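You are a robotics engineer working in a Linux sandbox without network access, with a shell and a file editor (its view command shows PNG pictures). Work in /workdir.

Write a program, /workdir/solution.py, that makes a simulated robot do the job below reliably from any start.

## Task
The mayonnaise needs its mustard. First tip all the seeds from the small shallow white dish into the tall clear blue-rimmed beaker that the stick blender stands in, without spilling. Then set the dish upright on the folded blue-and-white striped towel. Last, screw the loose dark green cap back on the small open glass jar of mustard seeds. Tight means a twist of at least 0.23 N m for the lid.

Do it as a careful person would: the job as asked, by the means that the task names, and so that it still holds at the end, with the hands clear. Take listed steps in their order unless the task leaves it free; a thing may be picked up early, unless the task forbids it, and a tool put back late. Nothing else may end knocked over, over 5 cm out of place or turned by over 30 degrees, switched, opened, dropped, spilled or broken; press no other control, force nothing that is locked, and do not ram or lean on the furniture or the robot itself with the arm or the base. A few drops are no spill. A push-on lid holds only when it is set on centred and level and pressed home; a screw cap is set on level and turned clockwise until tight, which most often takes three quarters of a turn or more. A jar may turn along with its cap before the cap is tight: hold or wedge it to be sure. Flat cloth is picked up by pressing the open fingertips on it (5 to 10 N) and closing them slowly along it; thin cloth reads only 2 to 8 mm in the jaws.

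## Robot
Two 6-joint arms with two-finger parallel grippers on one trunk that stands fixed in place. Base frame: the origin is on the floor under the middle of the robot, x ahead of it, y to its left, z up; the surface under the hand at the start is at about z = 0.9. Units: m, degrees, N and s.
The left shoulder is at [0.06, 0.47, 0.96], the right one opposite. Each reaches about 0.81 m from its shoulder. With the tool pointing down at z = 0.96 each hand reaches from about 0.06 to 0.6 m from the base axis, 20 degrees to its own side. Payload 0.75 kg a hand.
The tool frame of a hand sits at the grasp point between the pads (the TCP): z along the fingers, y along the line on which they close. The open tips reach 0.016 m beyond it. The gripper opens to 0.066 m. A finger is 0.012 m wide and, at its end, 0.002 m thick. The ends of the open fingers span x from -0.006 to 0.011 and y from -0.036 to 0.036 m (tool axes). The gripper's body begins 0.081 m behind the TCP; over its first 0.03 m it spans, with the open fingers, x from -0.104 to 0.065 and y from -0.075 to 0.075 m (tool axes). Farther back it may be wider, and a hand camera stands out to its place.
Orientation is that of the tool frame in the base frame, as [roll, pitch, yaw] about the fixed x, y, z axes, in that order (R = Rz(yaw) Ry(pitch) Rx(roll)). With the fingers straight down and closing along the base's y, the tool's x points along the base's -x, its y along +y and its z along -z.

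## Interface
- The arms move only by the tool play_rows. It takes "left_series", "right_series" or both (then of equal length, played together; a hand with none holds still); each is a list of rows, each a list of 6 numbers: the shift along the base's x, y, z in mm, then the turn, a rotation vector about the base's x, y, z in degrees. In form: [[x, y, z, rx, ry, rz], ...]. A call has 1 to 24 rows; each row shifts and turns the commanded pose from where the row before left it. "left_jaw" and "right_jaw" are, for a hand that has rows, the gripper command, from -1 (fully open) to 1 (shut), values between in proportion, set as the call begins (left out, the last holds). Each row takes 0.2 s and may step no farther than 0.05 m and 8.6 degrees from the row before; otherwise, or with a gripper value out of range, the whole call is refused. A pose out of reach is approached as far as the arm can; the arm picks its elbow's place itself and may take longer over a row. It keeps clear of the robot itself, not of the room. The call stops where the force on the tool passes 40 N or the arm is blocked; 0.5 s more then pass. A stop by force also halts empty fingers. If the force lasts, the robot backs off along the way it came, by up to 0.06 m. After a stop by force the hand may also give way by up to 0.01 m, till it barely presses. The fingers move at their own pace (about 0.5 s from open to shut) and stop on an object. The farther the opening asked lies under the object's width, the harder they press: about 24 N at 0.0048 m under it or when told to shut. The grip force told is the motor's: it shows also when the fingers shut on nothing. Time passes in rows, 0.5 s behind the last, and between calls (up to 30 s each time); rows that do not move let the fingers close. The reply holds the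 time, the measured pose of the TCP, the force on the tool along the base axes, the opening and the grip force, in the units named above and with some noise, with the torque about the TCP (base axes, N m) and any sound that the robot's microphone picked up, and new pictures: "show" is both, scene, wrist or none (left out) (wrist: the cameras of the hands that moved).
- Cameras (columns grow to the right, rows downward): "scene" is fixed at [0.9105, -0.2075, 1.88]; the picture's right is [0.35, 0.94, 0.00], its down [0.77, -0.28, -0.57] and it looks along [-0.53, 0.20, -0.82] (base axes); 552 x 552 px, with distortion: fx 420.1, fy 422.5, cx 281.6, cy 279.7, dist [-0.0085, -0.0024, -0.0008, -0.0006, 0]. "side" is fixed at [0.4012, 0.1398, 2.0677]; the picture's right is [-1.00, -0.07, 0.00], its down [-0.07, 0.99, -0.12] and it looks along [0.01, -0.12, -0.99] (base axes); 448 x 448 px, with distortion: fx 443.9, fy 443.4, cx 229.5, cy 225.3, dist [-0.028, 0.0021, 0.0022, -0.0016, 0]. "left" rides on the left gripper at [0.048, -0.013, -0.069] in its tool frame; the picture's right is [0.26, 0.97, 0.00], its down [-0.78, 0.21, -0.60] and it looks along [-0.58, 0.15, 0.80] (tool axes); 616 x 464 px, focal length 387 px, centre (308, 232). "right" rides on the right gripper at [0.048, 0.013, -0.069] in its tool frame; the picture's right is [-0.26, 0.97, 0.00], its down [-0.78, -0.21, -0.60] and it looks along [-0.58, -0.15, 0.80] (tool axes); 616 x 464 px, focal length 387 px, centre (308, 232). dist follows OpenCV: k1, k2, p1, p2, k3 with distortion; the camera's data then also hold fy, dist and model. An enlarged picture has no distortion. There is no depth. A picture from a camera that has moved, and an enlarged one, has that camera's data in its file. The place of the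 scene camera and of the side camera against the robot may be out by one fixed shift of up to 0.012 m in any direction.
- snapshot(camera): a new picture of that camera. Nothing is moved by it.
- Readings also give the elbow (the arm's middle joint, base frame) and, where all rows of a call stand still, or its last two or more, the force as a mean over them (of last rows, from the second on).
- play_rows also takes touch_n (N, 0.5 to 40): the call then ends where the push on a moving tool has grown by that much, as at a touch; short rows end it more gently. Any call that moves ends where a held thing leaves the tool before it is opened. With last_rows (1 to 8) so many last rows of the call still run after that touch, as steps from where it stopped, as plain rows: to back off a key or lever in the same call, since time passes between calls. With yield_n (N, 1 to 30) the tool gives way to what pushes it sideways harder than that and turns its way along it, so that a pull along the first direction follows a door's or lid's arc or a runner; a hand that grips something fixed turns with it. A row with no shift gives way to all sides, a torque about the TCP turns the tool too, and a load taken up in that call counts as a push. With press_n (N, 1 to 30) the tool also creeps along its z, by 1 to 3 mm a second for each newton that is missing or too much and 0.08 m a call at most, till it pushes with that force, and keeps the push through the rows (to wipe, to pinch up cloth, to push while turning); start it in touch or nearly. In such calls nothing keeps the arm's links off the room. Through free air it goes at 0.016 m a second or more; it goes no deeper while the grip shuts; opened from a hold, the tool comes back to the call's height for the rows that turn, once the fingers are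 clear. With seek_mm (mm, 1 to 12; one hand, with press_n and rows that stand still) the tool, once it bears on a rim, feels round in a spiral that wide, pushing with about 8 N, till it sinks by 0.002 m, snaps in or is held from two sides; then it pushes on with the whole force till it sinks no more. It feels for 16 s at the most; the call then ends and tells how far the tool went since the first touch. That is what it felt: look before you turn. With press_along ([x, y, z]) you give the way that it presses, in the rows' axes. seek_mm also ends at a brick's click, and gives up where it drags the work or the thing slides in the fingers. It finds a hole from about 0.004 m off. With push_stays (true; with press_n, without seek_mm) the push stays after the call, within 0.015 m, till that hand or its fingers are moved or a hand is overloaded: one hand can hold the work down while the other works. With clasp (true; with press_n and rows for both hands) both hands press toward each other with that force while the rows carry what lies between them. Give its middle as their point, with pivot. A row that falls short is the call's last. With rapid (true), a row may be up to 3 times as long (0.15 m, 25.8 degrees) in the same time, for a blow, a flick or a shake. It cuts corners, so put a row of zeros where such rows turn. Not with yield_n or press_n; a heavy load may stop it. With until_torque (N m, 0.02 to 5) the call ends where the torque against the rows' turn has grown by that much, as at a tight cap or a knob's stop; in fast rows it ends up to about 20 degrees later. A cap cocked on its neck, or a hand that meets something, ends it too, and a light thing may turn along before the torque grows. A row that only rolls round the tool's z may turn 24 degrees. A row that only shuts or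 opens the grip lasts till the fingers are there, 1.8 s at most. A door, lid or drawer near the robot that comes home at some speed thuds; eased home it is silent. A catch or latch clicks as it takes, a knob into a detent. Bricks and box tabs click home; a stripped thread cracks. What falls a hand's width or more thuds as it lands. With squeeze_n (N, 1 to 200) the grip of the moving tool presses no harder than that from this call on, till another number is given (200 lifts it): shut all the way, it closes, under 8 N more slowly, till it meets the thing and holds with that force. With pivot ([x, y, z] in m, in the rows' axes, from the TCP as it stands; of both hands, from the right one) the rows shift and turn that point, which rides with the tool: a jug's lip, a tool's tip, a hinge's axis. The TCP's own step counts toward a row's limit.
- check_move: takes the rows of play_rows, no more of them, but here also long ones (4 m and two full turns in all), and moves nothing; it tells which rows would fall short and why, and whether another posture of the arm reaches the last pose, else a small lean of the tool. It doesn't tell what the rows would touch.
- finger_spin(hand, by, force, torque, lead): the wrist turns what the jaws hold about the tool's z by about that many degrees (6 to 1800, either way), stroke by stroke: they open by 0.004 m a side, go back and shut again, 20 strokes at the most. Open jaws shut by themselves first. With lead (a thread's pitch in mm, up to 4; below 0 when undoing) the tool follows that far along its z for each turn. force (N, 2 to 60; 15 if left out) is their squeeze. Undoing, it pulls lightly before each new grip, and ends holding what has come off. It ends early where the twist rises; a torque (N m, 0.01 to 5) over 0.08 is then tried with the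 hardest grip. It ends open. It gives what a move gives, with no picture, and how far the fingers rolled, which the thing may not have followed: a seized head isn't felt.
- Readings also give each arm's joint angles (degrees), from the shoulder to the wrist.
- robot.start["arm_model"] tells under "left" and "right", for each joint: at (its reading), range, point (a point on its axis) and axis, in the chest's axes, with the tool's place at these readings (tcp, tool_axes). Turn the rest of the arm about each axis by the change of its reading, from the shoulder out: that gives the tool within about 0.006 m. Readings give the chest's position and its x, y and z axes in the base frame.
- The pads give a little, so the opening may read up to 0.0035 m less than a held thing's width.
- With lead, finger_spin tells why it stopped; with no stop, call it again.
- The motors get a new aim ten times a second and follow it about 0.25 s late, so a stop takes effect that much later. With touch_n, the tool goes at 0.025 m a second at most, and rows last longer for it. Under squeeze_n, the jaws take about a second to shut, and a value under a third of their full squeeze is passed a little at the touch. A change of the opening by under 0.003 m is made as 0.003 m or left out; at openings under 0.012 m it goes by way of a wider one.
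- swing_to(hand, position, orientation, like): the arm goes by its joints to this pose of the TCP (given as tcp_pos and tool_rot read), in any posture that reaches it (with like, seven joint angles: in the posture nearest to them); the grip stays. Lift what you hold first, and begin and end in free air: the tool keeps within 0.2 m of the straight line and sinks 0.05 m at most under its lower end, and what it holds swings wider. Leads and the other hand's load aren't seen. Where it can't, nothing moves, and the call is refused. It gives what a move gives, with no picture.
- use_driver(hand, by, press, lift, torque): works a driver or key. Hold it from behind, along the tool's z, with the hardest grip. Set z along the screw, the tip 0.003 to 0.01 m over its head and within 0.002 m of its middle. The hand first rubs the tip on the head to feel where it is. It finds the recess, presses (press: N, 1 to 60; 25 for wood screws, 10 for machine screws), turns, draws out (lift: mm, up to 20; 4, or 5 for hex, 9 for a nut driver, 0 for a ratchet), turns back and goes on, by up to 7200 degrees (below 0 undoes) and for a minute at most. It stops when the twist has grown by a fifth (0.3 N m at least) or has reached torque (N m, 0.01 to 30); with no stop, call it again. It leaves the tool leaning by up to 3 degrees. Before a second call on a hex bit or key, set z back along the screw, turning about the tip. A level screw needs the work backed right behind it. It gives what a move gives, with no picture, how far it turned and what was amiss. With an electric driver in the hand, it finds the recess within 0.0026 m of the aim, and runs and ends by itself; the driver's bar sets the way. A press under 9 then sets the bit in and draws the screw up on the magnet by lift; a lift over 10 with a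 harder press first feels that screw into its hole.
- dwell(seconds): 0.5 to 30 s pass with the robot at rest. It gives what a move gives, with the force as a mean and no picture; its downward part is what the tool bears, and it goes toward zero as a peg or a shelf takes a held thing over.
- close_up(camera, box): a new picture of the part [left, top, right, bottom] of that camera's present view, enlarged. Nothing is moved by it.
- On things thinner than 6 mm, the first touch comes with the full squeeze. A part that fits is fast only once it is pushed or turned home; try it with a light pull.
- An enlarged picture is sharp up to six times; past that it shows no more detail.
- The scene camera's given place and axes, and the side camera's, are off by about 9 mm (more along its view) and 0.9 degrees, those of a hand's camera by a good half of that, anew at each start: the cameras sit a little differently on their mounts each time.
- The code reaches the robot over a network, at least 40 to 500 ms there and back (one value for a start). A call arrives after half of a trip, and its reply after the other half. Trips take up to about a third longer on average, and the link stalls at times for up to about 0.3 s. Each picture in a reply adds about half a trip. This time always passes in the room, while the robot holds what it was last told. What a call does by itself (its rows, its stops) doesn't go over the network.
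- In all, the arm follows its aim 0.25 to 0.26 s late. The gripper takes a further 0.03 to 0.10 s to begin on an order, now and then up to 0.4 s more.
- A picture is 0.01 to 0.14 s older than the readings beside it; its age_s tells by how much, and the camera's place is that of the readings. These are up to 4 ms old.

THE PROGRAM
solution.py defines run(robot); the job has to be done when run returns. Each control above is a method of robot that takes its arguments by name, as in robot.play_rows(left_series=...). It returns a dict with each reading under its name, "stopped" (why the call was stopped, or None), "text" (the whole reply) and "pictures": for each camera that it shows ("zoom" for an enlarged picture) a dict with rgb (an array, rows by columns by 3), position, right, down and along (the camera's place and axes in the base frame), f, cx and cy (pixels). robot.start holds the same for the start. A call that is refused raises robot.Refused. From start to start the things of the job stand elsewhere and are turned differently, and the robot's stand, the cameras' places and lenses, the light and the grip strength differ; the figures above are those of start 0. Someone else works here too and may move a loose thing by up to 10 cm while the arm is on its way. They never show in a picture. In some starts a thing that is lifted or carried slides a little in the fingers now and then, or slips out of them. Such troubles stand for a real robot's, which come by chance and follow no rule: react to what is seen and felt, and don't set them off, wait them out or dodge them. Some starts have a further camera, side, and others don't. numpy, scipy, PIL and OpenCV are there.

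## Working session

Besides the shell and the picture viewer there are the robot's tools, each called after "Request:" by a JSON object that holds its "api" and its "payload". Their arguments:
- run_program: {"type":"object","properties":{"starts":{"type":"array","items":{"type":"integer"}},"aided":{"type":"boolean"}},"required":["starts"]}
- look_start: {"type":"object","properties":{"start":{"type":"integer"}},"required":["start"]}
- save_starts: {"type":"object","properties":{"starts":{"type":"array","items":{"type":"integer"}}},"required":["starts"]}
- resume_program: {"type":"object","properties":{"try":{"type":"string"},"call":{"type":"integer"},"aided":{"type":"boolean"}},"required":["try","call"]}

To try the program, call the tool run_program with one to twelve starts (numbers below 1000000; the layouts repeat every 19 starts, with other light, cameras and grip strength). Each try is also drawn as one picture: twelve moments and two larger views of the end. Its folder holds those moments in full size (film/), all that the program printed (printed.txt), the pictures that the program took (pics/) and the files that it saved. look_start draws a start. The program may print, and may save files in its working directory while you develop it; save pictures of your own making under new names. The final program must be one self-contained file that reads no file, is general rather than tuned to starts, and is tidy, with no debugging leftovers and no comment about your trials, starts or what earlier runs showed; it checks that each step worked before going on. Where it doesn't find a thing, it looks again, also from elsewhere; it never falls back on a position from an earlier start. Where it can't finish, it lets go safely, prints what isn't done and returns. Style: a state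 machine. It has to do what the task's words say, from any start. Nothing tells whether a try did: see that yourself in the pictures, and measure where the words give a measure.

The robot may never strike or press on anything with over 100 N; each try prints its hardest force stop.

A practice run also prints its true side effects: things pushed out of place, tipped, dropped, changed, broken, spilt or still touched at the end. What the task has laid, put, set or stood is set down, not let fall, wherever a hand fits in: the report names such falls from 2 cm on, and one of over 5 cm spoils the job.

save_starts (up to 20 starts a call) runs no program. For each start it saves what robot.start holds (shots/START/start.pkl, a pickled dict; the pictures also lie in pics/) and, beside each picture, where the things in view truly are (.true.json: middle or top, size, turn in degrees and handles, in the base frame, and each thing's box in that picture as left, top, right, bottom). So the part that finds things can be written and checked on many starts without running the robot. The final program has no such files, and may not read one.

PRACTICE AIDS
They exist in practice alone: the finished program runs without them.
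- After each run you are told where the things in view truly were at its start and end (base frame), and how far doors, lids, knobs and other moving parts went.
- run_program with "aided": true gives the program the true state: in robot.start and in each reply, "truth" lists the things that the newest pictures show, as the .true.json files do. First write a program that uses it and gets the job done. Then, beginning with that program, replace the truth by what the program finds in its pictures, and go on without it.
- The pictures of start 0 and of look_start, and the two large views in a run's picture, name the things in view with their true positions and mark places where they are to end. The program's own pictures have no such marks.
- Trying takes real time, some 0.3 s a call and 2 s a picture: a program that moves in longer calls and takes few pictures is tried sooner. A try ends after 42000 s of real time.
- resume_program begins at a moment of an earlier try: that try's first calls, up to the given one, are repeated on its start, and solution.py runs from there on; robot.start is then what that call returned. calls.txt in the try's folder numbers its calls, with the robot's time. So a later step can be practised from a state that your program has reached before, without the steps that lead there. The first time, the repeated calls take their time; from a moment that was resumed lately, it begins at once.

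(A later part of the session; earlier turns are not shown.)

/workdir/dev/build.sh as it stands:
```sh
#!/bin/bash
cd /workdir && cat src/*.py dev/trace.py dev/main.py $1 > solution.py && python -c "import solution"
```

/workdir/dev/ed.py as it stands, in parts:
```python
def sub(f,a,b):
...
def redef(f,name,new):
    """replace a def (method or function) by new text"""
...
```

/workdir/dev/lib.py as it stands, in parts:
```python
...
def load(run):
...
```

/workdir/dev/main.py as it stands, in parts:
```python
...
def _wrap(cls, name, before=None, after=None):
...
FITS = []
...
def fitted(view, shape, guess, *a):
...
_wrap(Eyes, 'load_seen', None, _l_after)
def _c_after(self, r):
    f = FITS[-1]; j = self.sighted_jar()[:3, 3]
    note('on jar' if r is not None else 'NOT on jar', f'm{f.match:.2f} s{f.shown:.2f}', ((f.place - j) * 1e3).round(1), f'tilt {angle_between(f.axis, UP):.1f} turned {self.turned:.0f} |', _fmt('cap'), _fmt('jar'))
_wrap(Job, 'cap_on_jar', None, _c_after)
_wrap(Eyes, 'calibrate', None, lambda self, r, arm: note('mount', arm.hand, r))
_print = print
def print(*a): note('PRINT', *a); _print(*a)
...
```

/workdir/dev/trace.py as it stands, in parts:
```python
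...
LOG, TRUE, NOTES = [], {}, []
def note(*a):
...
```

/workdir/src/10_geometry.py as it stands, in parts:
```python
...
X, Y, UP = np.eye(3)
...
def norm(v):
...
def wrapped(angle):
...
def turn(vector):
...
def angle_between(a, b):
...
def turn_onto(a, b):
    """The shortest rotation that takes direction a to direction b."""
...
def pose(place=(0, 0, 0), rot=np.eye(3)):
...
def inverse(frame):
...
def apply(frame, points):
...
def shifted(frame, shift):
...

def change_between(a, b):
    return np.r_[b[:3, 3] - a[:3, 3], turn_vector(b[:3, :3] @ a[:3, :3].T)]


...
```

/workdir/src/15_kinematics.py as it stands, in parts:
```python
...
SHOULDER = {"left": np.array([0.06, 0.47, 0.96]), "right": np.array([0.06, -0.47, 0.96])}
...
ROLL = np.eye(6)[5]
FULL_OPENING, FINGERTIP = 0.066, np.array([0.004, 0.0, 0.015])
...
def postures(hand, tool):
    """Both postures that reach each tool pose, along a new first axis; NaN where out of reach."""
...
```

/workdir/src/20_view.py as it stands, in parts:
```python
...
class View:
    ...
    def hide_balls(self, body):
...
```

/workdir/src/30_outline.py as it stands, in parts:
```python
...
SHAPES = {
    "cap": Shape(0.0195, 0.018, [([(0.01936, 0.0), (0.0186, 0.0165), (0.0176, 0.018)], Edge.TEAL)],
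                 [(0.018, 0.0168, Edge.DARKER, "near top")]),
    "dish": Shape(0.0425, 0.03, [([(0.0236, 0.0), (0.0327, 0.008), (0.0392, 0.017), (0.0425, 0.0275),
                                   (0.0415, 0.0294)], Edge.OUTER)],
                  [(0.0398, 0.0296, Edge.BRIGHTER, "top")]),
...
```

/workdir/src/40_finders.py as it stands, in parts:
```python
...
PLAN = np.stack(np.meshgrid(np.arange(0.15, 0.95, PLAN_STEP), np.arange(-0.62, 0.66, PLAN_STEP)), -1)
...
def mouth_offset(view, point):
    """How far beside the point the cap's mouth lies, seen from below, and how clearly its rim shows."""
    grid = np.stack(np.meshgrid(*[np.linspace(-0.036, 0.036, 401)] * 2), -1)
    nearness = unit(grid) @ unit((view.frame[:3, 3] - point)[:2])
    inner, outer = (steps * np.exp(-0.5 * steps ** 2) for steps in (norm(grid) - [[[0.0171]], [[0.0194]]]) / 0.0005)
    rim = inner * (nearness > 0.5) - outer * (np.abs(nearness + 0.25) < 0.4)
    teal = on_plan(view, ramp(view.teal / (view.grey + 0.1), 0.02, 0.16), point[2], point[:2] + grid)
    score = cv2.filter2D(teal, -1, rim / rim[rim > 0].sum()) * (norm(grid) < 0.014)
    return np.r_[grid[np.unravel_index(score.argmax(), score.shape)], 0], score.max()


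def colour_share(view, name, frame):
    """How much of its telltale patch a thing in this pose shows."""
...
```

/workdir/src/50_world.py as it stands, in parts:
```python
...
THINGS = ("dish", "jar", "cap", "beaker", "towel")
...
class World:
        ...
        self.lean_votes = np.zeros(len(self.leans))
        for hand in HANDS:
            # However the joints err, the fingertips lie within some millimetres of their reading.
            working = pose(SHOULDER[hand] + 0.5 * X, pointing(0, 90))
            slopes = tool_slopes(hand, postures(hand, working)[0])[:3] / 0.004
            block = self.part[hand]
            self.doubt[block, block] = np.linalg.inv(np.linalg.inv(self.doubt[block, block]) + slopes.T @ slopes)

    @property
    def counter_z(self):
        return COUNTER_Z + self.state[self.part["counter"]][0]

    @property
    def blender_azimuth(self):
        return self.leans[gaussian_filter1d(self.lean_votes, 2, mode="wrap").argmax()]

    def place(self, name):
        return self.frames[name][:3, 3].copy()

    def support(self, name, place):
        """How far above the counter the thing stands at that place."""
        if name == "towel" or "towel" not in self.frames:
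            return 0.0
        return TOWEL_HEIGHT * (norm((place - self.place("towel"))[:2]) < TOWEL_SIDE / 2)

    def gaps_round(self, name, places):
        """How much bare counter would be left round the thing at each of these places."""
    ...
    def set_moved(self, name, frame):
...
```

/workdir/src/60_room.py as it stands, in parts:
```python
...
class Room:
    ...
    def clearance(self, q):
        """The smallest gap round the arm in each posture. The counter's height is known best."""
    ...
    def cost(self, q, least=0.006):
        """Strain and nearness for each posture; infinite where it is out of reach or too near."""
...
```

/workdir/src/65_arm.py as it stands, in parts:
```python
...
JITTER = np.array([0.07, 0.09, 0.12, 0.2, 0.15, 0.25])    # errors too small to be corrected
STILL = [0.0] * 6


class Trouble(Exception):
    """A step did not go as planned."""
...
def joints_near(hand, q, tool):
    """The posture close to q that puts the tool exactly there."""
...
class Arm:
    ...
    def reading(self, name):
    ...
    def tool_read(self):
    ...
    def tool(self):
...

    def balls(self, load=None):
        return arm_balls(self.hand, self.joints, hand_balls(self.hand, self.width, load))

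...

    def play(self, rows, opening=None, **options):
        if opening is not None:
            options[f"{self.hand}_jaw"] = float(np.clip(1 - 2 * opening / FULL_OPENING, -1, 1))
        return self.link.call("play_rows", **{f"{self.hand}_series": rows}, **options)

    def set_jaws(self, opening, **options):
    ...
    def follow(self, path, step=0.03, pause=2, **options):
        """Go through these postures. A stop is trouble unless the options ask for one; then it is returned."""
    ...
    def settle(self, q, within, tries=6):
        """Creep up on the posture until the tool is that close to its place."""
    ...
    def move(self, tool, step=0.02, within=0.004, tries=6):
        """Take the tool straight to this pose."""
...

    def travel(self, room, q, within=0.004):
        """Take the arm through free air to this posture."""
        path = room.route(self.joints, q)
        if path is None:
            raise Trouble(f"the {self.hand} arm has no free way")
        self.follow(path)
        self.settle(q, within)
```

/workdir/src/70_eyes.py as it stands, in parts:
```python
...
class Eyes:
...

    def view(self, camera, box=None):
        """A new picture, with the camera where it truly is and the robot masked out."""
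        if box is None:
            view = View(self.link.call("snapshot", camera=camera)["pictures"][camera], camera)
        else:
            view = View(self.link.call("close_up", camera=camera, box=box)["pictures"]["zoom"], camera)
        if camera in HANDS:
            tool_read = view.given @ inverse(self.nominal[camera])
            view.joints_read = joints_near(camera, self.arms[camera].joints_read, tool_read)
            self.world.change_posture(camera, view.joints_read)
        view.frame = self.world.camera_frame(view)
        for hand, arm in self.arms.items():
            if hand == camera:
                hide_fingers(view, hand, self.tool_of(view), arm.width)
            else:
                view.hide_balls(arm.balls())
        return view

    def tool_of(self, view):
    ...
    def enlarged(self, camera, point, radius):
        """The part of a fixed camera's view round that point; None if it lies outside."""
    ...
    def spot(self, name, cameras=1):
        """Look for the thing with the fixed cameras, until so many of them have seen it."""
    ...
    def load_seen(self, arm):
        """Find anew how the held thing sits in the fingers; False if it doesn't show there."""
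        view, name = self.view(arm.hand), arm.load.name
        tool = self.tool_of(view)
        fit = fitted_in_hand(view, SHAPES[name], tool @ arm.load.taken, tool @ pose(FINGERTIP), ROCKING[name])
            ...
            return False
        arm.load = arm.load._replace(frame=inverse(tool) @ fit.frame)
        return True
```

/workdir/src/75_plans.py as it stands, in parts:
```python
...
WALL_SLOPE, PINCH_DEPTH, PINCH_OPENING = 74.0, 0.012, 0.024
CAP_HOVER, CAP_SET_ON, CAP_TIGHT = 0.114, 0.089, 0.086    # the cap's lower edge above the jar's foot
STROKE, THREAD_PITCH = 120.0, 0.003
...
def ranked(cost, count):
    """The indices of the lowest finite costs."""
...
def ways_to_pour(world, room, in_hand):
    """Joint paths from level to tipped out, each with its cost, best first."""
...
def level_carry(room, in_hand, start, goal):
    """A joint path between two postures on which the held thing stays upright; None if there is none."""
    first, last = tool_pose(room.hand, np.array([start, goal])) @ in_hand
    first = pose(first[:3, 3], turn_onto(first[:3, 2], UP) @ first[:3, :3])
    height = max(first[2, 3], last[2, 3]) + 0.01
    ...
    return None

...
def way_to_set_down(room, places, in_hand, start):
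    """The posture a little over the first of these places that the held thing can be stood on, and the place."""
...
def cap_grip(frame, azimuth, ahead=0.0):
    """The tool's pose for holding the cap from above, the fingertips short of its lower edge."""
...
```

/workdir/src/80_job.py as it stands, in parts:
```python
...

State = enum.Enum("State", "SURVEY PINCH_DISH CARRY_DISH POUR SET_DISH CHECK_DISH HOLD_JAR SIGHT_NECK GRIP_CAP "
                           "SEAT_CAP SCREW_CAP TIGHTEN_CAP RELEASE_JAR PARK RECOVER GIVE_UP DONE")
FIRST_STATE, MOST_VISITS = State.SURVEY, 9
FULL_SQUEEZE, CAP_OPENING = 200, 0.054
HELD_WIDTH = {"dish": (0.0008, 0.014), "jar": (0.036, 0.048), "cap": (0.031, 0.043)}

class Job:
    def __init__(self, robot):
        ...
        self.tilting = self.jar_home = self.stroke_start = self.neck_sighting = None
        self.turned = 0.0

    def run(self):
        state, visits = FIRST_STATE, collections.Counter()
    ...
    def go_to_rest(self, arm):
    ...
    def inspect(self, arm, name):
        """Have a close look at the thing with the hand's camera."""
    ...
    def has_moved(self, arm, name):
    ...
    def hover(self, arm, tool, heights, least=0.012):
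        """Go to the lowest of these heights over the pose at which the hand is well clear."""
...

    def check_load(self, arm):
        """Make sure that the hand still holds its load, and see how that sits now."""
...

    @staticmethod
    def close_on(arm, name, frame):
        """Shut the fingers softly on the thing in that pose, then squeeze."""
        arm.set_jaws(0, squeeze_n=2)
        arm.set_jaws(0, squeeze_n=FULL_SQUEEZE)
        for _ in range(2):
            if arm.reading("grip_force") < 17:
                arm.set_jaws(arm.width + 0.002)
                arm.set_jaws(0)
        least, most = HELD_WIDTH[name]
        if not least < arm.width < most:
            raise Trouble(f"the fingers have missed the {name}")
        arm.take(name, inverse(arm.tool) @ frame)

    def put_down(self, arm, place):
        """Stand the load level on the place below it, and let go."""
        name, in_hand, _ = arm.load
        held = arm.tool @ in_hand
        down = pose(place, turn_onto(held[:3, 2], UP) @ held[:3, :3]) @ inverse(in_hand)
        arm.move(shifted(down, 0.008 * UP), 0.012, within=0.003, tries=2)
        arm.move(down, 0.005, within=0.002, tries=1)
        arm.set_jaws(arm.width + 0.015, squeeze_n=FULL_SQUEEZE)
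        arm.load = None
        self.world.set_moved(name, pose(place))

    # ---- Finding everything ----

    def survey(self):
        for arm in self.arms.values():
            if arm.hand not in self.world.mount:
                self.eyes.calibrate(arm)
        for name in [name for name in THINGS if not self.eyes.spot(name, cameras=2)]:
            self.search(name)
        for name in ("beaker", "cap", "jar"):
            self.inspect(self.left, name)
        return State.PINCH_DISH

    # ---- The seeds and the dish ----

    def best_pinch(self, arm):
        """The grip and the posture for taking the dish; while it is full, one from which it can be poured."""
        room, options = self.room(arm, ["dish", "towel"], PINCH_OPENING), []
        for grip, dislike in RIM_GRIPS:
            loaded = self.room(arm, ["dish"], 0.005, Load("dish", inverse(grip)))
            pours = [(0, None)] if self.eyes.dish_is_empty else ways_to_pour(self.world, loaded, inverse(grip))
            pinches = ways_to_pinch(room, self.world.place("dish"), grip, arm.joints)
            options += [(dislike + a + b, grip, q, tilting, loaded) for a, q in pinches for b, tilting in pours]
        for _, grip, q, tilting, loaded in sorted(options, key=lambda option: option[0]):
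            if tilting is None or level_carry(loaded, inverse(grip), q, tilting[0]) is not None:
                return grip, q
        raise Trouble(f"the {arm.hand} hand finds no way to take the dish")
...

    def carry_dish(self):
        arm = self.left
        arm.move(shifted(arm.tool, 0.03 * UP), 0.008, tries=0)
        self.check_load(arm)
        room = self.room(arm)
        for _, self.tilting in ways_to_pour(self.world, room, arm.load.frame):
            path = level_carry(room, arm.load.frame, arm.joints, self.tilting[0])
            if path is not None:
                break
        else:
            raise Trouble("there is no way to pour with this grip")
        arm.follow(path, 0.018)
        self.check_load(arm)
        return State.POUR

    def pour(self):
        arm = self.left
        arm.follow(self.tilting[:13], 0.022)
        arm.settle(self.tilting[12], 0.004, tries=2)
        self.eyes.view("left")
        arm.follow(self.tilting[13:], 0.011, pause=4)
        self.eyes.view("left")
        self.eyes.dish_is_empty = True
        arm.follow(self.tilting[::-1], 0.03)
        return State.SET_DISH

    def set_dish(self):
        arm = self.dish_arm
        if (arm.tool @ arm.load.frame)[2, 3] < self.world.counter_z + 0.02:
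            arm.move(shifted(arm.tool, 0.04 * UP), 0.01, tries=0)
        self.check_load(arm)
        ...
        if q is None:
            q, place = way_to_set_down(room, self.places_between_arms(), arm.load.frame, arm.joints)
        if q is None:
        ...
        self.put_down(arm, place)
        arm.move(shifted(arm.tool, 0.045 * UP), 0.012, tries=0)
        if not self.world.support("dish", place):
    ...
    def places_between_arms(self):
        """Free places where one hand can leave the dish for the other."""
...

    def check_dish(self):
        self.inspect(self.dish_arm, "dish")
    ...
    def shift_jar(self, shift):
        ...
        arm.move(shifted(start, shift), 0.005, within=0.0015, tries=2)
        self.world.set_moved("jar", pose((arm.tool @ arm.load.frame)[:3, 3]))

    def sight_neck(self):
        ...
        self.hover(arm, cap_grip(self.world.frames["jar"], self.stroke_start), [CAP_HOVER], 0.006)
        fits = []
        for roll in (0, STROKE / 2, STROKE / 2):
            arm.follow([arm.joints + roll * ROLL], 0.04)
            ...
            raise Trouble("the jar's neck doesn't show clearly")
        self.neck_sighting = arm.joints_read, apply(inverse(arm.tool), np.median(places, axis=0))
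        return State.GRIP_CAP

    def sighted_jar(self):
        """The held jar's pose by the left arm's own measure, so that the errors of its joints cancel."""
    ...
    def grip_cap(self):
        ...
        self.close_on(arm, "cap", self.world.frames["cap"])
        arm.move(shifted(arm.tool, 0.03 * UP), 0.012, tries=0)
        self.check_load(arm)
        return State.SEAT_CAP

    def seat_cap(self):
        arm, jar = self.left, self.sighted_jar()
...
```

View /workdir/dev/m.png

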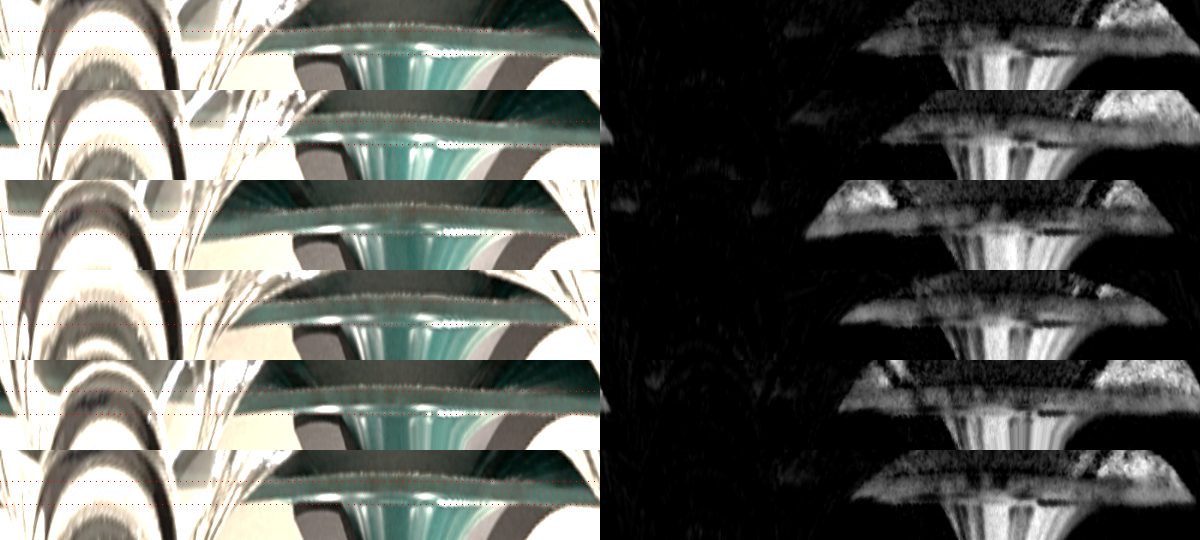

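```bash
cd /workdir; python - <<'EOF'
exec(open('dev/ed.py').read())
sub('40','[[[0.0171]], [[0.0194]]]','[[[0.0177]], [[0.0194]]]')
sub('10','''def change_between(''','''def upright(frame, place):
    """The pose at that place, stood upright by the shortest turn."""
    return pose(place, turn_onto(frame[:3, 2], UP) @ frame[:3, :3])


def tilt_of(frame):
    return angle_between(frame[:3, 2], UP)


def change_between(''')
sub('75','pose(first[:3, 3], turn_onto(first[:3, 2], UP) @ first[:3, :3])','upright(first, first[:3, 3])')
sub('75','''CAP_HOVER, CAP_SET_ON, CAP_TIGHT = 0.114, 0.089, 0.086    # the cap's lower edge above the jar's foot''',
'''# The cap's lower edge above the jar's foot.
CAP_HOVER, CAP_OVER_RIM, CAP_ON_RIM, CAP_SET_ON, CAP_TIGHT = 0.114, 0.1035, 0.1, 0.089, 0.086''')
sub('65','''    def balls(self, load=None):''','''    @property
    def held(self):
        return self.tool @ self.load.frame

    def holding_at(self, place):
        """The tool's pose that has the load upright at this place."""
        return upright(self.held, place) @ inverse(self.load.frame)

    def balls(self, load=None):''')
sub('65','''    def travel(self''','''    def rise(self, height, step=0.012):
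        self.move(shifted(self.tool, height * UP), step, tries=0)

    def travel(self''')
sub('70','''    def view(self, camera, box=None):
        """A new picture, with the camera where it truly is and the robot masked out."""''','''    def view(self, camera, box=None, hide_arms=True):
        """A new picture, with the camera where it truly is and the robot masked out."""''')
sub('70','''            else:
                view.hide_balls(arm.balls())''','''            elif hide_arms:
                view.hide_balls(arm.balls())''')
sub('70','''view, name = self.view(arm.hand), arm.load.name''','''view, name = self.view(arm.hand, hide_arms=False), arm.load.name''')
sub('70','''        arm.load = arm.load._replace(frame=inverse(tool) @ fit.frame)
        return True
''','''        arm.load = arm.load._replace(frame=inverse(tool) @ fit.frame)
        return True

    def seeds_left(self, arm):
        """How much of the held dish's floor shows the seeds' colour."""
        view = self.view(arm.hand)
        return colour_share(view, "dish", self.tool_of(view) @ arm.load.frame)

    def cap_beside_neck(self, height):
        """How far the cap, at that height on the held jar, is off its neck; None if the right hand can't see."""
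        view = self.view("right", hide_arms=False)
        jar = fitted(view, SHAPES["jar"], self.tool_of(view) @ self.arms["right"].load.frame, 0.006, 3.0)
        offset, clearness = mouth_offset(view, apply(jar.frame, height * UP))
        return offset if jar.match > 0.5 and clearness > 0.12 else None

    def cap_near(self, guess):
        """The cap's pose close to the guess, seen from the left hand; None if it doesn't show there."""
        view = self.view("left", hide_arms=False)
        fit = fitted(view, SHAPES["cap"], guess, 0.01, 8.0)
        return fit.frame if fit.match > 0.6 and colour_share(view, "cap", fit.frame) > 0.4 else None
''')
s=open('src/80_job.py').read()
s=s[:s.index('    def seat_cap(self):')]
s+='''    def carry_cap(self):
        arm = self.left
        self.hover(arm, cap_grip(self.sighted_jar(), self.stroke_start), CAP_HOVER + np.arange(0.002, 0.02, 0.006), 0.005)
        self.check_load(arm)
        return State.CENTRE_CAP

    def bring_cap_to(self, height, step, tries=0):
        """Move the held cap to this height on the jar's axis; where it has got to, from the jar's foot."""
        arm, foot = self.left, self.sighted_jar()[:3, 3]
        arm.move(arm.holding_at(foot + height * UP), step, within=0.001, tries=tries)
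        self.check_load(arm)
        return arm.held[:3, 3] - foot

    def centre_cap(self):
        """Line the cap up just over the neck by the right hand's camera, which sees both from below."""
        for attempt in range(6):
            cap = self.bring_cap_to(CAP_OVER_RIM, 0.005, tries=2)
            offset = self.eyes.cap_beside_neck(cap[2])
            if offset is None:
                break
            self.note_jar(apply(self.sighted_jar(), cap * [1, 1, 0] - offset))
            if norm(offset) < 0.0007 + 0.00015 * attempt:
                break
        return State.SEAT_CAP

    def seat_cap(self):
        arm = self.left
        for height in (0.094, CAP_SET_ON - 0.001):
            cap = self.bring_cap_to(height, 0.003)
            if cap[2] > height + 0.0045 or tilt_of(arm.held) > 8:
                arm.rise(CAP_OVER_RIM - height, 0.005)
                return State.CENTRE_CAP
        self.cap_is_on, self.turned = True, 0.0
        return State.SCREW_CAP

    def regrip_cap(self, azimuth):
        """Let go of the cap on the jar, roll the hand to that azimuth and take it again. Returns how it sits."""
        arm, on_jar = self.left, self.sighted_jar() @ pose(CAP_SET_ON * UP)
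        arm.let_go(CAP_OPENING)
        start = postures(arm.hand, cap_grip(on_jar, azimuth))[0]
        arm.follow([arm.joints + (start - arm.joints) * ROLL], 0.04)
        cap = self.eyes.cap_near(on_jar)
        if cap is None:
            raise Trouble("the cap doesn't show on the jar")
        middle = apply(cap, SHAPES["cap"].height / 2 * UP)
        arm.move(cap_grip(pose(middle - SHAPES["cap"].height / 2 * UP), azimuth), 0.005, within=0.0012, tries=3)
        self.close_on(arm, "cap", cap)
        return cap

    def turn_cap(self, angle, **options):
        """Turn the gripped cap along its thread, clockwise from above; True if that was stopped."""
        arm, before = self.left, self.left.joints
        end = joints_near(arm.hand, before, shifted(arm.tool, -THREAD_PITCH * angle / 360 * UP))
        stopped = arm.follow([end + angle * ROLL], 0.02, pause=3, **options)
        self.turned += (arm.joints - before) @ ROLL
        return bool(stopped)

    def twist(self):
        """The torque with which the left hand turns the cap."""
        return -self.left.reading("moment") @ self.left.tool_read[:3, 2] - self.idle_twist

    def screw_cap(self):
        self.regrip_cap(self.stroke_start)
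        if self.turn_cap(STROKE, until_torque=0.15):
            return State.TIGHTEN_CAP if self.turned > LEAST_TURN else State.UNSCREW_CAP
        if self.turned > MOST_TURN:
            raise Trouble("the cap's thread doesn't take")
        return State.SCREW_CAP

    def unscrew_cap(self):
        """Back off a cap that has jammed before it was down."""
        self.regrip_cap(self.stroke_start - STROKE)
        self.turn_cap(-STROKE)
        if self.turned > -20:
            return State.UNSCREW_CAP
        self.turned = 0.0
        return State.SCREW_CAP

    def tighten_cap(self):
        """Turn on in small steps until the twist is well over what is asked, or grows no more."""
        self.regrip_cap(self.stroke_start)
        twists = []
        while len(twists) < 30 and np.sum(np.array(twists) > TIGHT) < 9:
            self.turn_cap(2.0)
            twists.append(self.twist())
            if len(twists) > 1 and min(twists[-2:]) > 1.55 * TIGHT:
                break
        reached = max(map(min, twists, twists[1:]))
        if reached < 1.15 * TIGHT:
            raise Trouble(f"the cap took a twist of only {reached:.2f} N m")
        print(f"The cap is tightened with {reached:.2f} N m after {self.turned:.0f} degrees.")
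        self.cap_is_tight = True
        self.left.let_go(CAP_OPENING)
        self.left.rise(0.028)
        return State.RELEASE_JAR

    def release_jar(self):
        arm = self.right
        self.go_to_rest(self.left)
        back = (self.jar_home - arm.held[:3, 3]) * [1, 1, 0]
        if norm(back) > 0.02:
            self.shift_jar(back)
        arm.set_jaws(0, squeeze_n=2)
        arm.let_go(FULL_OPENING)
        self.back_off(arm)
        return State.PARK

    # ---- Ending, and getting out of trouble ----

    def park(self):
        for arm in self.arms.values():
            self.go_to_rest(arm)
        if self.eyes.spot("dish") and not self.dish_is_on_towel():
            self.dish_is_set = False
            return State.PINCH_DISH
        print("The seeds are in the beaker, the dish is on the towel and the cap is tight.")
        return State.DONE

    def free_hand(self, arm):
        """Leave what the hand holds standing safely, and draw the hand back."""
        arm.play([STILL] * 4)
        if arm.load is not None and not self.holds(arm):
            self.world.set_moved(arm.load.name, pose([*arm.held[:2, 3], self.world.counter_z]))
        elif arm.load is not None and arm.load.name != "jar" and not (arm.load.name == "cap" and self.cap_is_on):
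            self.set_aside(arm)
        arm.let_go(min(arm.width + 0.02, FULL_OPENING))
        self.back_off(arm)

    def recover(self):
        self.free_hand(self.left)
        if self.right.load is None or self.right.load.name != "jar" or not self.holds(self.right):
            self.free_hand(self.right)
            self.go_to_rest(self.right)
        if len(self.world.frames) < len(THINGS):
            return State.SURVEY
        if not self.dish_is_set:
            return State.PINCH_DISH
        if self.right.load is None:
            return State.PARK if self.cap_is_tight else State.HOLD_JAR
        return State.RELEASE_JAR if self.cap_is_tight else State.SIGHT_NECK

    def give_up(self):
        for step, arm in itertools.product((self.free_hand, self.go_to_rest), self.arms.values()):
            try:
                step(arm)
            except Trouble as trouble:
                print(f"GIVE_UP: {trouble}")
        for part, done in (("tipping the seeds into the beaker", self.eyes.dish_is_empty),
                           ("setting the dish on the towel", self.dish_is_set),
                           ("screwing the cap tight", self.cap_is_tight)):
            if not done:
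                print(f"Not done: {part}.")
        return State.DONE


def run(robot):
    Job(robot).run()
'''
open('src/80_job.py','w').write(s)
sub('80','''GRIP_CAP "
                           "SEAT_CAP SCREW_CAP TIGHTEN_CAP RELEASE_JAR PARK RECOVER GIVE_UP DONE")''','''GRIP_CAP "
                           "CARRY_CAP CENTRE_CAP SEAT_CAP SCREW_CAP UNSCREW_CAP TIGHTEN_CAP RELEASE_JAR PARK "
                           "RECOVER GIVE_UP DONE")''')
sub('80','''FULL_SQUEEZE, CAP_OPENING = 200, 0.054
''','''CAP_OPENING, TIGHT, LEAST_TURN, MOST_TURN = 0.054, 0.23, 150.0, 900.0
''')
sub('80','''        self.turned = 0.0

    def run''','''        self.turned = self.idle_twist = 0.0

    def run''')
sub('65','''STILL = [0.0] * 6
''','''STILL, FULL_SQUEEZE = [0.0] * 6, 200
''')
sub('65','''    def play(self''','''    def let_go(self, opening):
        self.set_jaws(opening, squeeze_n=FULL_SQUEEZE)
        self.load = None

    def play(self''')
redef('80','check_load','''
    @staticmethod
    def holds(arm):
        least, most = HELD_WIDTH[arm.load.name]
        return least < arm.width < most

    def check_load(self, arm):
        """Make sure that the hand still holds its load, and see how that sits now."""
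        if not self.holds(arm):
            raise Trouble(f"the {arm.load.name} isn't in the {arm.hand} hand")
        self.eyes.load_seen(arm)
''')
redef('80','put_down','''
    def put_down(self, arm, place):
        """Stand the load level on the place below it, and let go."""
        down = arm.holding_at(place)
        arm.move(shifted(down, 0.008 * UP), 0.012, within=0.003, tries=2)
        arm.move(down, 0.005, within=0.002, tries=1)
        self.world.set_moved(arm.load.name, pose(place))
        arm.let_go(arm.width + 0.015)

    def free_places(self, name, cost):
        """Bare places on the counter for the thing, those with the lowest cost and the most room first."""
        places = np.array([(x, y, self.world.counter_z) for x, y in PLAN[::10, ::10].reshape(-1, 2)])
        gaps = self.world.gaps_round(name, places)
        return [places[i] for i in ranked(np.where(gaps > 0.012, cost(places) - 2 * np.minimum(gaps, 0.05), np.inf), 30)]

    def set_aside(self, arm):
        """Stand the load on a bare place within easy reach, keeping it upright on the way."""
        room, in_hand = self.room(arm), arm.load.frame
        for place in self.free_places(arm.load.name, lambda places: norm(places - SHOULDER[arm.hand] - 0.36 * X)
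                                      + 0.7 * norm(places - arm.held[:3, 3])):
            q, _ = way_to_set_down(room, [place], in_hand, arm.joints)
            path = None if q is None else level_carry(room, in_hand, arm.joints, q)
            if path is not None:
                arm.follow(path, 0.018)
                self.check_load(arm)
                self.put_down(arm, place)
                return
        raise Trouble(f"there is no place to leave the {arm.load.name}")

    def back_off(self, arm):
        """Draw the open hand away from what it stands round: a level one backward, any other upward."""
        if self.room(arm).clearance(arm.joints) < 0.008:
            along = arm.tool[:3, 2]
            away = 0.012 * UP - 0.065 * along * [1, 1, 0] if along[2] > -0.35 else 0.03 * UP
            arm.move(shifted(arm.tool, away), 0.012, tries=0)
''')
redef('80','places_between_arms','')
sub('80','''            q, place = way_to_set_down(room, self.places_between_arms(), arm.load.frame, arm.joints)''',
'''            between = self.free_places("dish", lambda places: np.max([norm(places - s) for s in SHOULDER.values()], 0))
            q, place = way_to_set_down(room, between, arm.load.frame, arm.joints)''')
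redef('80','check_dish','''
    def dish_is_on_towel(self):
        self.eyes.spot("towel")
        return norm((self.world.place("dish") - self.world.place("towel"))[:2]) < 0.04

    def check_dish(self):
        self.inspect(self.dish_arm, "dish")
        self.go_to_rest(self.dish_arm)
        self.dish_is_set = self.dish_is_on_towel()
        if not self.dish_is_set:
            return State.PINCH_DISH
        return State.PARK if self.cap_is_tight else State.HOLD_JAR
''')
redef('80','carry_dish','''
    def carry_dish(self):
        arm = self.left
        if arm.held[2, 3] < self.world.counter_z + 0.02:
            arm.rise(0.03, 0.008)
        self.check_load(arm)
        self.eyes.spot("beaker")
        room = self.room(arm)
        for _, self.tilting in ways_to_pour(self.world, room, arm.load.frame):
            path = level_carry(room, arm.load.frame, arm.joints, self.tilting[0])
            if path is not None:
                break
        else:
            raise Trouble("there is no way to pour with this grip")
        planned = arm.load.frame
        arm.follow(path, 0.018)
        self.check_load(arm)
        slid = norm(change_between(planned, arm.load.frame)[:3]) > 0.005
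        return State.CARRY_DISH if self.has_moved(arm, "beaker") or slid else State.POUR
''')
redef('80','pour','''
    def pour(self):
        arm = self.left
        arm.follow(self.tilting[:13], 0.022)
        arm.settle(self.tilting[12], 0.004, tries=2)
        arm.follow(self.tilting[13:], 0.011, pause=6)
        arm.follow(self.tilting[::-1], 0.03)
        self.check_load(arm)
        self.eyes.dish_is_empty = self.eyes.seeds_left(arm) < 2
        return State.SET_DISH if self.eyes.dish_is_empty else State.CARRY_DISH
''')
sub('80','''        if (arm.tool @ arm.load.frame)[2, 3] < self.world.counter_z + 0.02:
            arm.move(shifted(arm.tool, 0.04 * UP), 0.01, tries=0)''','''        if arm.held[2, 3] < self.world.counter_z + 0.025:
            arm.rise(0.04, 0.01)''')
sub('80','arm.move(shifted(arm.tool, 0.045 * UP), 0.012, tries=0)','arm.rise(0.045)')
sub('80','''        arm.move(shifted(arm.tool, 0.03 * UP), 0.012, tries=0)
        self.check_load(arm)
        return State.SEAT_CAP''','''        arm.rise(0.03)
        self.check_load(arm)
        return State.CARRY_CAP''')
sub('80','pose((arm.tool @ arm.load.frame)[:3, 3])','pose(arm.held[:3, 3])')
sub('80','''        self.neck_sighting = arm.joints_read, apply(inverse(arm.tool), np.median(places, axis=0))
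        return State.GRIP_CAP
''','''        self.note_jar(np.median(places, axis=0))
        self.idle_twist += self.twist()
        return State.GRIP_CAP

    def note_jar(self, place):
        self.neck_sighting = self.left.joints_read, apply(inverse(self.left.tool), place)
''')
sub('80','''        fits = []
        for roll''','''        cap = self.eyes.cap_near(self.world.frames["jar"] @ pose(CAP_SET_ON * UP))
        self.cap_is_on = cap is not None
        if self.cap_is_on:
            self.note_jar(cap[:3, 3] - CAP_SET_ON * UP)
            return State.SCREW_CAP
        fits = []
        for roll''')
s=open('dev/trace.py').read()
a=s.index('def _c_after'); b=s.index("_wrap(Eyes, 'calibrate'")
s=s[:a]+'''def _rel():
    c, j = TRUE.get('cap'), TRUE.get('jar')
    return f"| true {((np.array(c['centre']) - j['centre']) * 1e3).round() + [0, 0, 41]} tilt {c.get('tilt')} rel yaw {wrapped(c['yaw'] - j['yaw']):.0f} jar yaw {j['yaw']:.0f} tilt {j.get('tilt')} z {j['centre'][2]}" if c and j else ''
JOB = []
_wrap(Job, '__init__', lambda self, r: JOB.append(self))
def _c_after(self, r, guess):
    f = FITS[-1]
    note('on jar' if r is not None else 'not on jar', f'm{f.match:.2f} s{f.shown:.2f}', ((f.place - guess[:3, 3] + CAP_SET_ON * UP) * 1e3).round(1), f'tilt {angle_between(f.axis, UP):.1f} turned {JOB[-1].turned:.0f}', _rel())
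_wrap(Eyes, 'cap_near', None, _c_after)
_mo = mouth_offset
def mouth_offset(view, point):
    r = _mo(view, point); f = FITS[-1]
    LOG[-1][3]['mouth'] = dict(point=point, r=r, true=pickle.dumps(TRUE), left=inverse(JOB[-1].sighted_jar()) @ JOB[-1].left.held, cap=JOB[-1].left.held)
    note('mouth', (r[0][:2] * 1e3).round(1), f'clear {r[1]:.2f} jar m{f.match:.2f} s{f.shown:.2f}', np.degrees(f.axis[:2]).round(1), f'z {f.place[2]:.4f}'); return r
def _b_after(self, r, *a, **k):
    NOTES.pop(); f = FITS[-1]; note('cap at', (r * 1e3).round(1), f'm{f.match:.2f} tilt {tilt_of(self.left.held):.0f} in hand', (self.left.load.frame[:3, 3] * 1e3).round(1), _rel())
_wrap(Job, 'bring_cap_to', None, _b_after)
def _tw(self, r):
    c, j = TRUE.get('cap'), TRUE.get('jar'); t = f' {r:.2f}' + (f"({wrapped(c['yaw'] - j['yaw']):.0f},{j['yaw']:.0f})" if c and j else '')
    if ' twist ' in NOTES[-1]: NOTES[-1] += t
    else: note('twist' + t)
_wrap(Job, 'twist', None, _tw)
def _sl(self, r, arm):
    note('seeds left', r); LOG[-1][3]['seeds'] = dict(cam=inverse(arm.load.frame) @ self.world.mount[arm.hand], tool=inverse(arm.load.frame), width=arm.width)
_wrap(Eyes, 'seeds_left', None, _sl)
'''+s[b:]
open('dev/trace.py','w').write(s)
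sub('dev/main.py','''    note('END\'''','''    try:
        e = JOB[-1].eyes
        for c in e.fixed: e.enlarged(c, e.world.place('beaker') + .03 * UP, .13)
        e.enlarged('scene', np.array([.47, .08, .92]), .25)
    except Exception: note(traceback.format_exc())
    note('END\'''')
EOF
dev/build.sh
```

```text
Traceback (most recent call last):
  File "<stdin>", line 365, in <module>
ValueError: substring not found
Traceback (most recent call last):
  File "<string>", line 1, in <module>
    import solution
  File "/workdir/solution.py", line 2043, in <module>
    _wrap(Job, 'cap_on_jar', None, _c_after)
    ~~~~~^^^^^^^^^^^^^^^^^^^^^^^^^^^^^^^^^^^
  File "/workdir/solution.py", line 1983, in _wrap
    f = getattr(cls, name)
AttributeError: type object 'Job' has no attribute 'cap_on_jar'
```

Request:
{"api": "run_program", "payload": {"starts": [0,1,2,3,4,9], "aided": true}}

```text
start 0: the program crashed; ended at 0 s after 0 calls; force stops 0; side effects: none; picture: runs/015_start0/film.png
truly, at the start (base frame, m): dish of mustard seeds middle [0.485, 0.097, 0.915], turned 118.0 degrees; blending beaker middle [0.643, 0.228, 0.977], turned -90.0 degrees; folded tea towel middle [0.444, -0.195, 0.908], turned 80.0 degrees; mustard seed jar middle [0.314, 0.012, 0.95], turned 101.0 degrees; lid middle [0.42, 0.2, 0.909], turned -90.0 degrees; double base unit drawer middle [0.478, -0.337, 0.778], slid to 0.0 (shut 0.0, open 0.475); top drawer middle [0.479, 0.315, 0.78], slid to 0.0 (shut 0.0, open 0.475)
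truly, at the end (base frame, m): dish of mustard seeds middle [0.485, 0.097, 0.915], turned 118.0 degrees; blending beaker middle [0.643, 0.228, 0.977], turned -90.0 degrees; folded tea towel middle [0.444, -0.195, 0.908], turned 80.0 degrees; mustard seed jar middle [0.314, 0.012, 0.95], turned 101.0 degrees; lid middle [0.42, 0.2, 0.909], turned -90.0 degrees; double base unit drawer middle [0.478, -0.337, 0.778], slid to 0.0 (shut 0.0, open 0.475); top drawer middle [0.479, 0.315, 0.78], slid to 0.0 (shut 0.0, open 0.475)
truly, parts that move: double base unit drawer slides from 0 (shut) to 475 (open) mm: 0 at the start, 0 to 0 on the way, 0 at the end; top drawer slides from 0 (shut) to 475 (open) mm: 0 at the start, 0 to 0 on the way, 0 at the end
Traceback (most recent call last):
  File "solution.py", line 2043, in <module>
    _wrap(Job, 'cap_on_jar', None, _c_after)
    ~~~~~^^^^^^^^^^^^^^^^^^^^^^^^^^^^^^^^^^^
  File "solution.py", line 1983, in _wrap
    f = getattr(cls, name)
AttributeError: type object 'Job' has no attribute 'cap_on_jar'

start 1: the program crashed; ended at 0 s after 0 calls; force stops 0; side effects: none; picture: runs/015_start1/film.png
truly, at the start (base frame, m): dish of mustard seeds middle [0.455, 0.104, 0.915], turned 178.0 degrees; blending beaker middle [0.643, 0.228, 0.977], turned -90.0 degrees; folded tea towel middle [0.482, -0.12, 0.908], turned -8.0 degrees; mustard seed jar middle [0.288, 0.015, 0.95], turned -153.0 degrees; lid middle [0.42, 0.2, 0.909], turned -90.0 degrees
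truly, at the end (base frame, m): dish of mustard seeds middle [0.455, 0.104, 0.915], turned 178.0 degrees; blending beaker middle [0.643, 0.228, 0.977], turned -90.0 degrees; folded tea towel middle [0.482, -0.12, 0.908], turned -8.0 degrees; mustard seed jar middle [0.288, 0.015, 0.95], turned -153.0 degrees; lid middle [0.42, 0.2, 0.909], turned -90.0 degrees
Traceback (most recent call last):
  File "solution.py", line 2043, in <module>
    _wrap(Job, 'cap_on_jar', None, _c_after)
    ~~~~~^^^^^^^^^^^^^^^^^^^^^^^^^^^^^^^^^^^
  File "solution.py", line 1983, in _wrap
    f = getattr(cls, name)
AttributeError: type object 'Job' has no attribute 'cap_on_jar'

start 2: the program crashed; ended at 0 s after 0 calls; force stops 0; side effects: none; picture: runs/015_start2/film.png
truly, at the start (base frame, m): dish of mustard seeds middle [0.464, 0.113, 0.915], turned -144.0 degrees; blending beaker middle [0.643, 0.278, 0.977], turned -90.0 degrees; folded tea towel middle [0.41, -0.136, 0.908], turned -145.0 degrees; mustard seed jar middle [0.338, 0.052, 0.95], turned 164.0 degrees; lid middle [0.42, 0.25, 0.909], turned -90.0 degrees; top drawer middle [0.479, 0.365, 0.78], slid to 0.0 (shut 0.0, open 0.475); blender turbo key middle [0.695, 0.296, 1.203], slid to -0.0 (shut 0.0, open 0.002); blender shaft middle [0.67, 0.287, 1.0], turned -70.0 degrees; blender on key middle [0.701, 0.298, 1.227], slid to -0.0 (shut 0.0, open 0.002); pestle middle [0.63, -0.62, 0.919], turned -10.0 degrees; stick blender middle [0.719, 0.304, 1.171], turned -70.0 degrees
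truly, at the end (base frame, m): dish of mustard seeds middle [0.464, 0.113, 0.915], turned -144.0 degrees; blending beaker middle [0.643, 0.278, 0.977], turned -90.0 degrees; folded tea towel middle [0.41, -0.136, 0.908], turned -145.0 degrees; mustard seed jar middle [0.338, 0.052, 0.95], turned 164.0 degrees; lid middle [0.42, 0.25, 0.909], turned -90.0 degrees; top drawer middle [0.479, 0.365, 0.78], slid to 0.0 (shut 0.0, open 0.475); blender turbo key middle [0.695, 0.296, 1.203], slid to -0.0 (shut 0.0, open 0.002); blender shaft middle [0.67, 0.287, 1.0], turned -70.0 degrees; blender on key middle [0.701, 0.298, 1.227], slid to -0.0 (shut 0.0, open 0.002); pestle middle [0.63, -0.62, 0.919], turned -10.0 degrees; stick blender middle [0.719, 0.304, 1.171], turned -70.0 degrees
truly, parts that move: top drawer slides from 0 (shut) to 475 (open) mm: 0 at the start, 0 to 0 on the way, 0 at the end; blender turbo key slides from 0 (shut) to 2 (open) mm: -0 at the start, -0 to -0 on the way, -0 at the end; blender on key slides from 0 (shut) to 2 (open) mm: -0 at the start, -0 to -0 on the way, -0 at the end
Traceback (most recent call last):
  File "solution.py", line 2043, in <module>
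    _wrap(Job, 'cap_on_jar', None, _c_after)
    ~~~~~^^^^^^^^^^^^^^^^^^^^^^^^^^^^^^^^^^^
  File "solution.py", line 1983, in _wrap
    f = getattr(cls, name)
AttributeError: type object 'Job' has no attribute 'cap_on_jar'

start 3: the program crashed; ended at 0 s after 0 calls; force stops 0; side effects: none; picture: runs/015_start3/film.png
truly, at the start (base frame, m): dish of mustard seeds middle [0.478, 0.094, 0.915], turned -9.0 degrees; blending beaker middle [0.643, 0.278, 0.977], turned -90.0 degrees; folded tea towel middle [0.337, -0.087, 0.908], turned 43.0 degrees; mustard seed jar middle [0.334, 0.106, 0.95], turned 172.0 degrees; lid middle [0.42, 0.25, 0.909], turned -90.0 degrees; top drawer middle [0.479, 0.365, 0.78], slid to 0.0 (shut 0.0, open 0.475); blender turbo key middle [0.695, 0.296, 1.203], slid to -0.0 (shut 0.0, open 0.002); blender shaft middle [0.67, 0.287, 1.0], turned -70.0 degrees; blender on key middle [0.701, 0.298, 1.227], slid to -0.0 (shut 0.0, open 0.002); stick blender middle [0.719, 0.304, 1.171], turned -70.0 degrees; pestle middle [0.63, -0.62, 0.919], turned -10.0 degrees
truly, at the end (base frame, m): dish of mustard seeds middle [0.478, 0.094, 0.915], turned -9.0 degrees; blending beaker middle [0.643, 0.278, 0.977], turned -90.0 degrees; folded tea towel middle [0.337, -0.087, 0.908], turned 43.0 degrees; mustard seed jar middle [0.334, 0.106, 0.95], turned 172.0 degrees; lid middle [0.42, 0.25, 0.909], turned -90.0 degrees; top drawer middle [0.479, 0.365, 0.78], slid to 0.0 (shut 0.0, open 0.475); blender turbo key middle [0.695, 0.296, 1.203], slid to -0.0 (shut 0.0, open 0.002); blender shaft middle [0.67, 0.287, 1.0], turned -70.0 degrees; blender on key middle [0.701, 0.298, 1.227], slid to -0.0 (shut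 0.0, open 0.002); stick blender middle [0.719, 0.304, 1.171], turned -70.0 degrees; pestle middle [0.63, -0.62, 0.919], turned -10.0 degrees
truly, parts that move: top drawer slides from 0 (shut) to 475 (open) mm: 0 at the start, 0 to 0 on the way, 0 at the end; blender turbo key slides from 0 (shut) to 2 (open) mm: -0 at the start, -0 to -0 on the way, -0 at the end; blender on key slides from 0 (shut) to 2 (open) mm: -0 at the start, -0 to -0 on the way, -0 at the end
Traceback (most recent call last):
  File "solution.py", line 2043, in <module>
    _wrap(Job, 'cap_on_jar', None, _c_after)
    ~~~~~^^^^^^^^^^^^^^^^^^^^^^^^^^^^^^^^^^^
  File "solution.py", line 1983, in _wrap
    f = getattr(cls, name)
AttributeError: type object 'Job' has no attribute 'cap_on_jar'

start 4: the program crashed; ended at 0 s after 0 calls; force stops 0; side effects: none; picture: runs/015_start4/film.png
truly, at the start (base frame, m): dish of mustard seeds middle [0.44, 0.02, 0.915], turned 179.0 degrees; blending beaker middle [0.643, 0.228, 0.977], turned -90.0 degrees; folded tea towel middle [0.401, -0.237, 0.908], turned -152.0 degrees; mustard seed jar middle [0.484, 0.153, 0.95], turned -161.0 degrees; lid middle [0.42, 0.2, 0.909], turned -90.0 degrees; double base unit drawer middle [0.478, -0.337, 0.778], slid to 0.0 (shut 0.0, open 0.475); top drawer middle [0.479, 0.315, 0.78], slid to 0.0 (shut 0.0, open 0.475)
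truly, at the end (base frame, m): dish of mustard seeds middle [0.44, 0.02, 0.915], turned 179.0 degrees; blending beaker middle [0.643, 0.228, 0.977], turned -90.0 degrees; folded tea towel middle [0.401, -0.237, 0.908], turned -152.0 degrees; mustard seed jar middle [0.484, 0.153, 0.95], turned -161.0 degrees; lid middle [0.42, 0.2, 0.909], turned -90.0 degrees; double base unit drawer middle [0.478, -0.337, 0.778], slid to 0.0 (shut 0.0, open 0.475); top drawer middle [0.479, 0.315, 0.78], slid to 0.0 (shut 0.0, open 0.475)
truly, parts that move: double base unit drawer slides from 0 (shut) to 475 (open) mm: 0 at the start, 0 to 0 on the way, 0 at the end; top drawer slides from 0 (shut) to 475 (open) mm: 0 at the start, 0 to 0 on the way, 0 at the end
Traceback (most recent call last):
  File "solution.py", line 2043, in <module>
    _wrap(Job, 'cap_on_jar', None, _c_after)
    ~~~~~^^^^^^^^^^^^^^^^^^^^^^^^^^^^^^^^^^^
  File "solution.py", line 1983, in _wrap
    f = getattr(cls, name)
AttributeError: type object 'Job' has no attribute 'cap_on_jar'

start 9: the program crashed; ended at 0 s after 0 calls; force stops 0; side effects: none; picture: runs/015_start9/film.png
truly, at the start (base frame, m): dish of mustard seeds middle [0.458, 0.095, 0.915], turned 97.0 degrees; blending beaker middle [0.643, 0.278, 0.977], turned -90.0 degrees; folded tea towel middle [0.387, -0.124, 0.908], turned 40.0 degrees; mustard seed jar middle [0.313, 0.206, 0.95], turned 139.0 degrees; lid middle [0.42, 0.25, 0.909], turned -90.0 degrees; top drawer middle [0.479, 0.365, 0.78], slid to 0.0 (shut 0.0, open 0.475); blender turbo key middle [0.695, 0.296, 1.203], slid to -0.0 (shut 0.0, open 0.002); blender shaft middle [0.67, 0.287, 1.0], turned -70.0 degrees; pestle middle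 [0.63, -0.62, 0.919], turned -10.0 degrees; blender on key middle [0.701, 0.298, 1.227], slid to -0.0 (shut 0.0, open 0.002); stick blender middle [0.719, 0.304, 1.171], turned -70.0 degrees
truly, at the end (base frame, m): dish of mustard seeds middle [0.458, 0.095, 0.915], turned 97.0 degrees; blending beaker middle [0.643, 0.278, 0.977], turned -90.0 degrees; folded tea towel middle [0.387, -0.124, 0.908], turned 40.0 degrees; mustard seed jar middle [0.313, 0.206, 0.95], turned 139.0 degrees; lid middle [0.42, 0.25, 0.909], turned -90.0 degrees; top drawer middle [0.479, 0.365, 0.78], slid to 0.0 (shut 0.0, open 0.475); blender turbo key middle [0.695, 0.296, 1.203], slid to -0.0 (shut 0.0, open 0.002); blender shaft middle [0.67, 0.287, 1.0], turned -70.0 degrees; pestle middle [0.63, -0.62, 0.919], turned -10.0 degrees; blender on key middle [0.701, 0.298, 1.227], slid to -0.0 (shut 0.0, open 0.002); stick blender middle [0.719, 0.304, 1.171], turned -70.0 degrees
truly, parts that move: top drawer slides from 0 (shut) to 475 (open) mm: 0 at the start, 0 to 0 on the way, 0 at the end; blender turbo key slides from 0 (shut) to 2 (open) mm: -0 at the start, -0 to -0 on the way, -0 at the end; blender on key slides from 0 (shut) to 2 (open) mm: -0 at the start, -0 to -0 on the way, -0 at the end
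Traceback (most recent call last):
  File "solution.py", line 2043, in <module>
    _wrap(Job, 'cap_on_jar', None, _c_after)
    ~~~~~^^^^^^^^^^^^^^^^^^^^^^^^^^^^^^^^^^^
  File "solution.py", line 1983, in _wrap
    f = getattr(cls, name)
AttributeError: type object 'Job' has no attribute 'cap_on_jar'
```

```bash
cd /workdir; python - <<'EOF'
exec(open('dev/ed.py').read())
s=open('dev/main.py').read()
a=s.index('def _c_after'); b=s.index("_wrap(Eyes, 'calibrate'")
s=s[:a]+'''def _rel():
    c, j = TRUE.get('cap'), TRUE.get('jar')
    return f"| true {((np.array(c['centre']) - j['centre']) * 1e3).round() + [0, 0, 41]} tilt {c.get('tilt')} rel yaw {wrapped(c['yaw'] - j['yaw']):.0f} jar yaw {j['yaw']:.0f} tilt {j.get('tilt')} z {j['centre'][2]}" if c and j else ''
JOB = []
_wrap(Job, '__init__', lambda self, r: JOB.append(self))
def _c_after(self, r, guess):
    f = FITS[-1]
    note('on jar' if r is not None else 'not on jar', f'm{f.match:.2f} s{f.shown:.2f}', ((f.place - guess[:3, 3] + CAP_SET_ON * UP) * 1e3).round(1), f'tilt {angle_between(f.axis, UP):.1f} turned {JOB[-1].turned:.0f}', _rel())
_wrap(Eyes, 'cap_near', None, _c_after)
_mo = mouth_offset
def mouth_offset(view, point):
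    r = _mo(view, point); f = FITS[-1]
    LOG[-1][3]['mouth'] = dict(point=point, r=r, true=pickle.dumps(TRUE), left=inverse(JOB[-1].sighted_jar()) @ JOB[-1].left.held, cap=JOB[-1].left.held)
    note('mouth', (r[0][:2] * 1e3).round(1), f'clear {r[1]:.2f} jar m{f.match:.2f} s{f.shown:.2f}', np.degrees(f.axis[:2]).round(1), f'z {f.place[2]:.4f}'); return r
def _b_after(self, r, *a, **k):
    NOTES.pop(); f = FITS[-1]; note('cap at', (r * 1e3).round(1), f'm{f.match:.2f} tilt {tilt_of(self.left.held):.0f} in hand', (self.left.load.frame[:3, 3] * 1e3).round(1), _rel())
_wrap(Job, 'bring_cap_to', None, _b_after)
def _tw(self, r):
    c, j = TRUE.get('cap'), TRUE.get('jar'); t = f' {r:.2f}' + (f"({wrapped(c['yaw'] - j['yaw']):.0f},{j['yaw']:.0f})" if c and j else '')
    if ' twist ' in NOTES[-1]: NOTES[-1] += t
    else: note('twist' + t)
_wrap(Job, 'twist', None, _tw)
def _sl(self, r, arm):
    note('seeds left', r); LOG[-1][3]['seeds'] = dict(cam=inverse(arm.load.frame) @ self.world.mount[arm.hand], tool=inverse(arm.load.frame), width=arm.width)
_wrap(Eyes, 'seeds_left', None, _sl)
'''+s[b:]
open('dev/main.py','w').write(s)
sub('dev/main.py','''    note('END\'''','''    try:
        e = JOB[-1].eyes
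        for c in e.fixed: e.enlarged(c, e.world.place('beaker') + .03 * UP, .13)
        e.enlarged('scene', np.array([.47, .08, .92]), .25)
    except Exception: note(traceback.format_exc())
    note('END\'''')
EOF
dev/build.sh && python -m pyflakes solution.py 2>&1 | tail; echo built
```

```text
python3.13: No module named pyflakes
built
```

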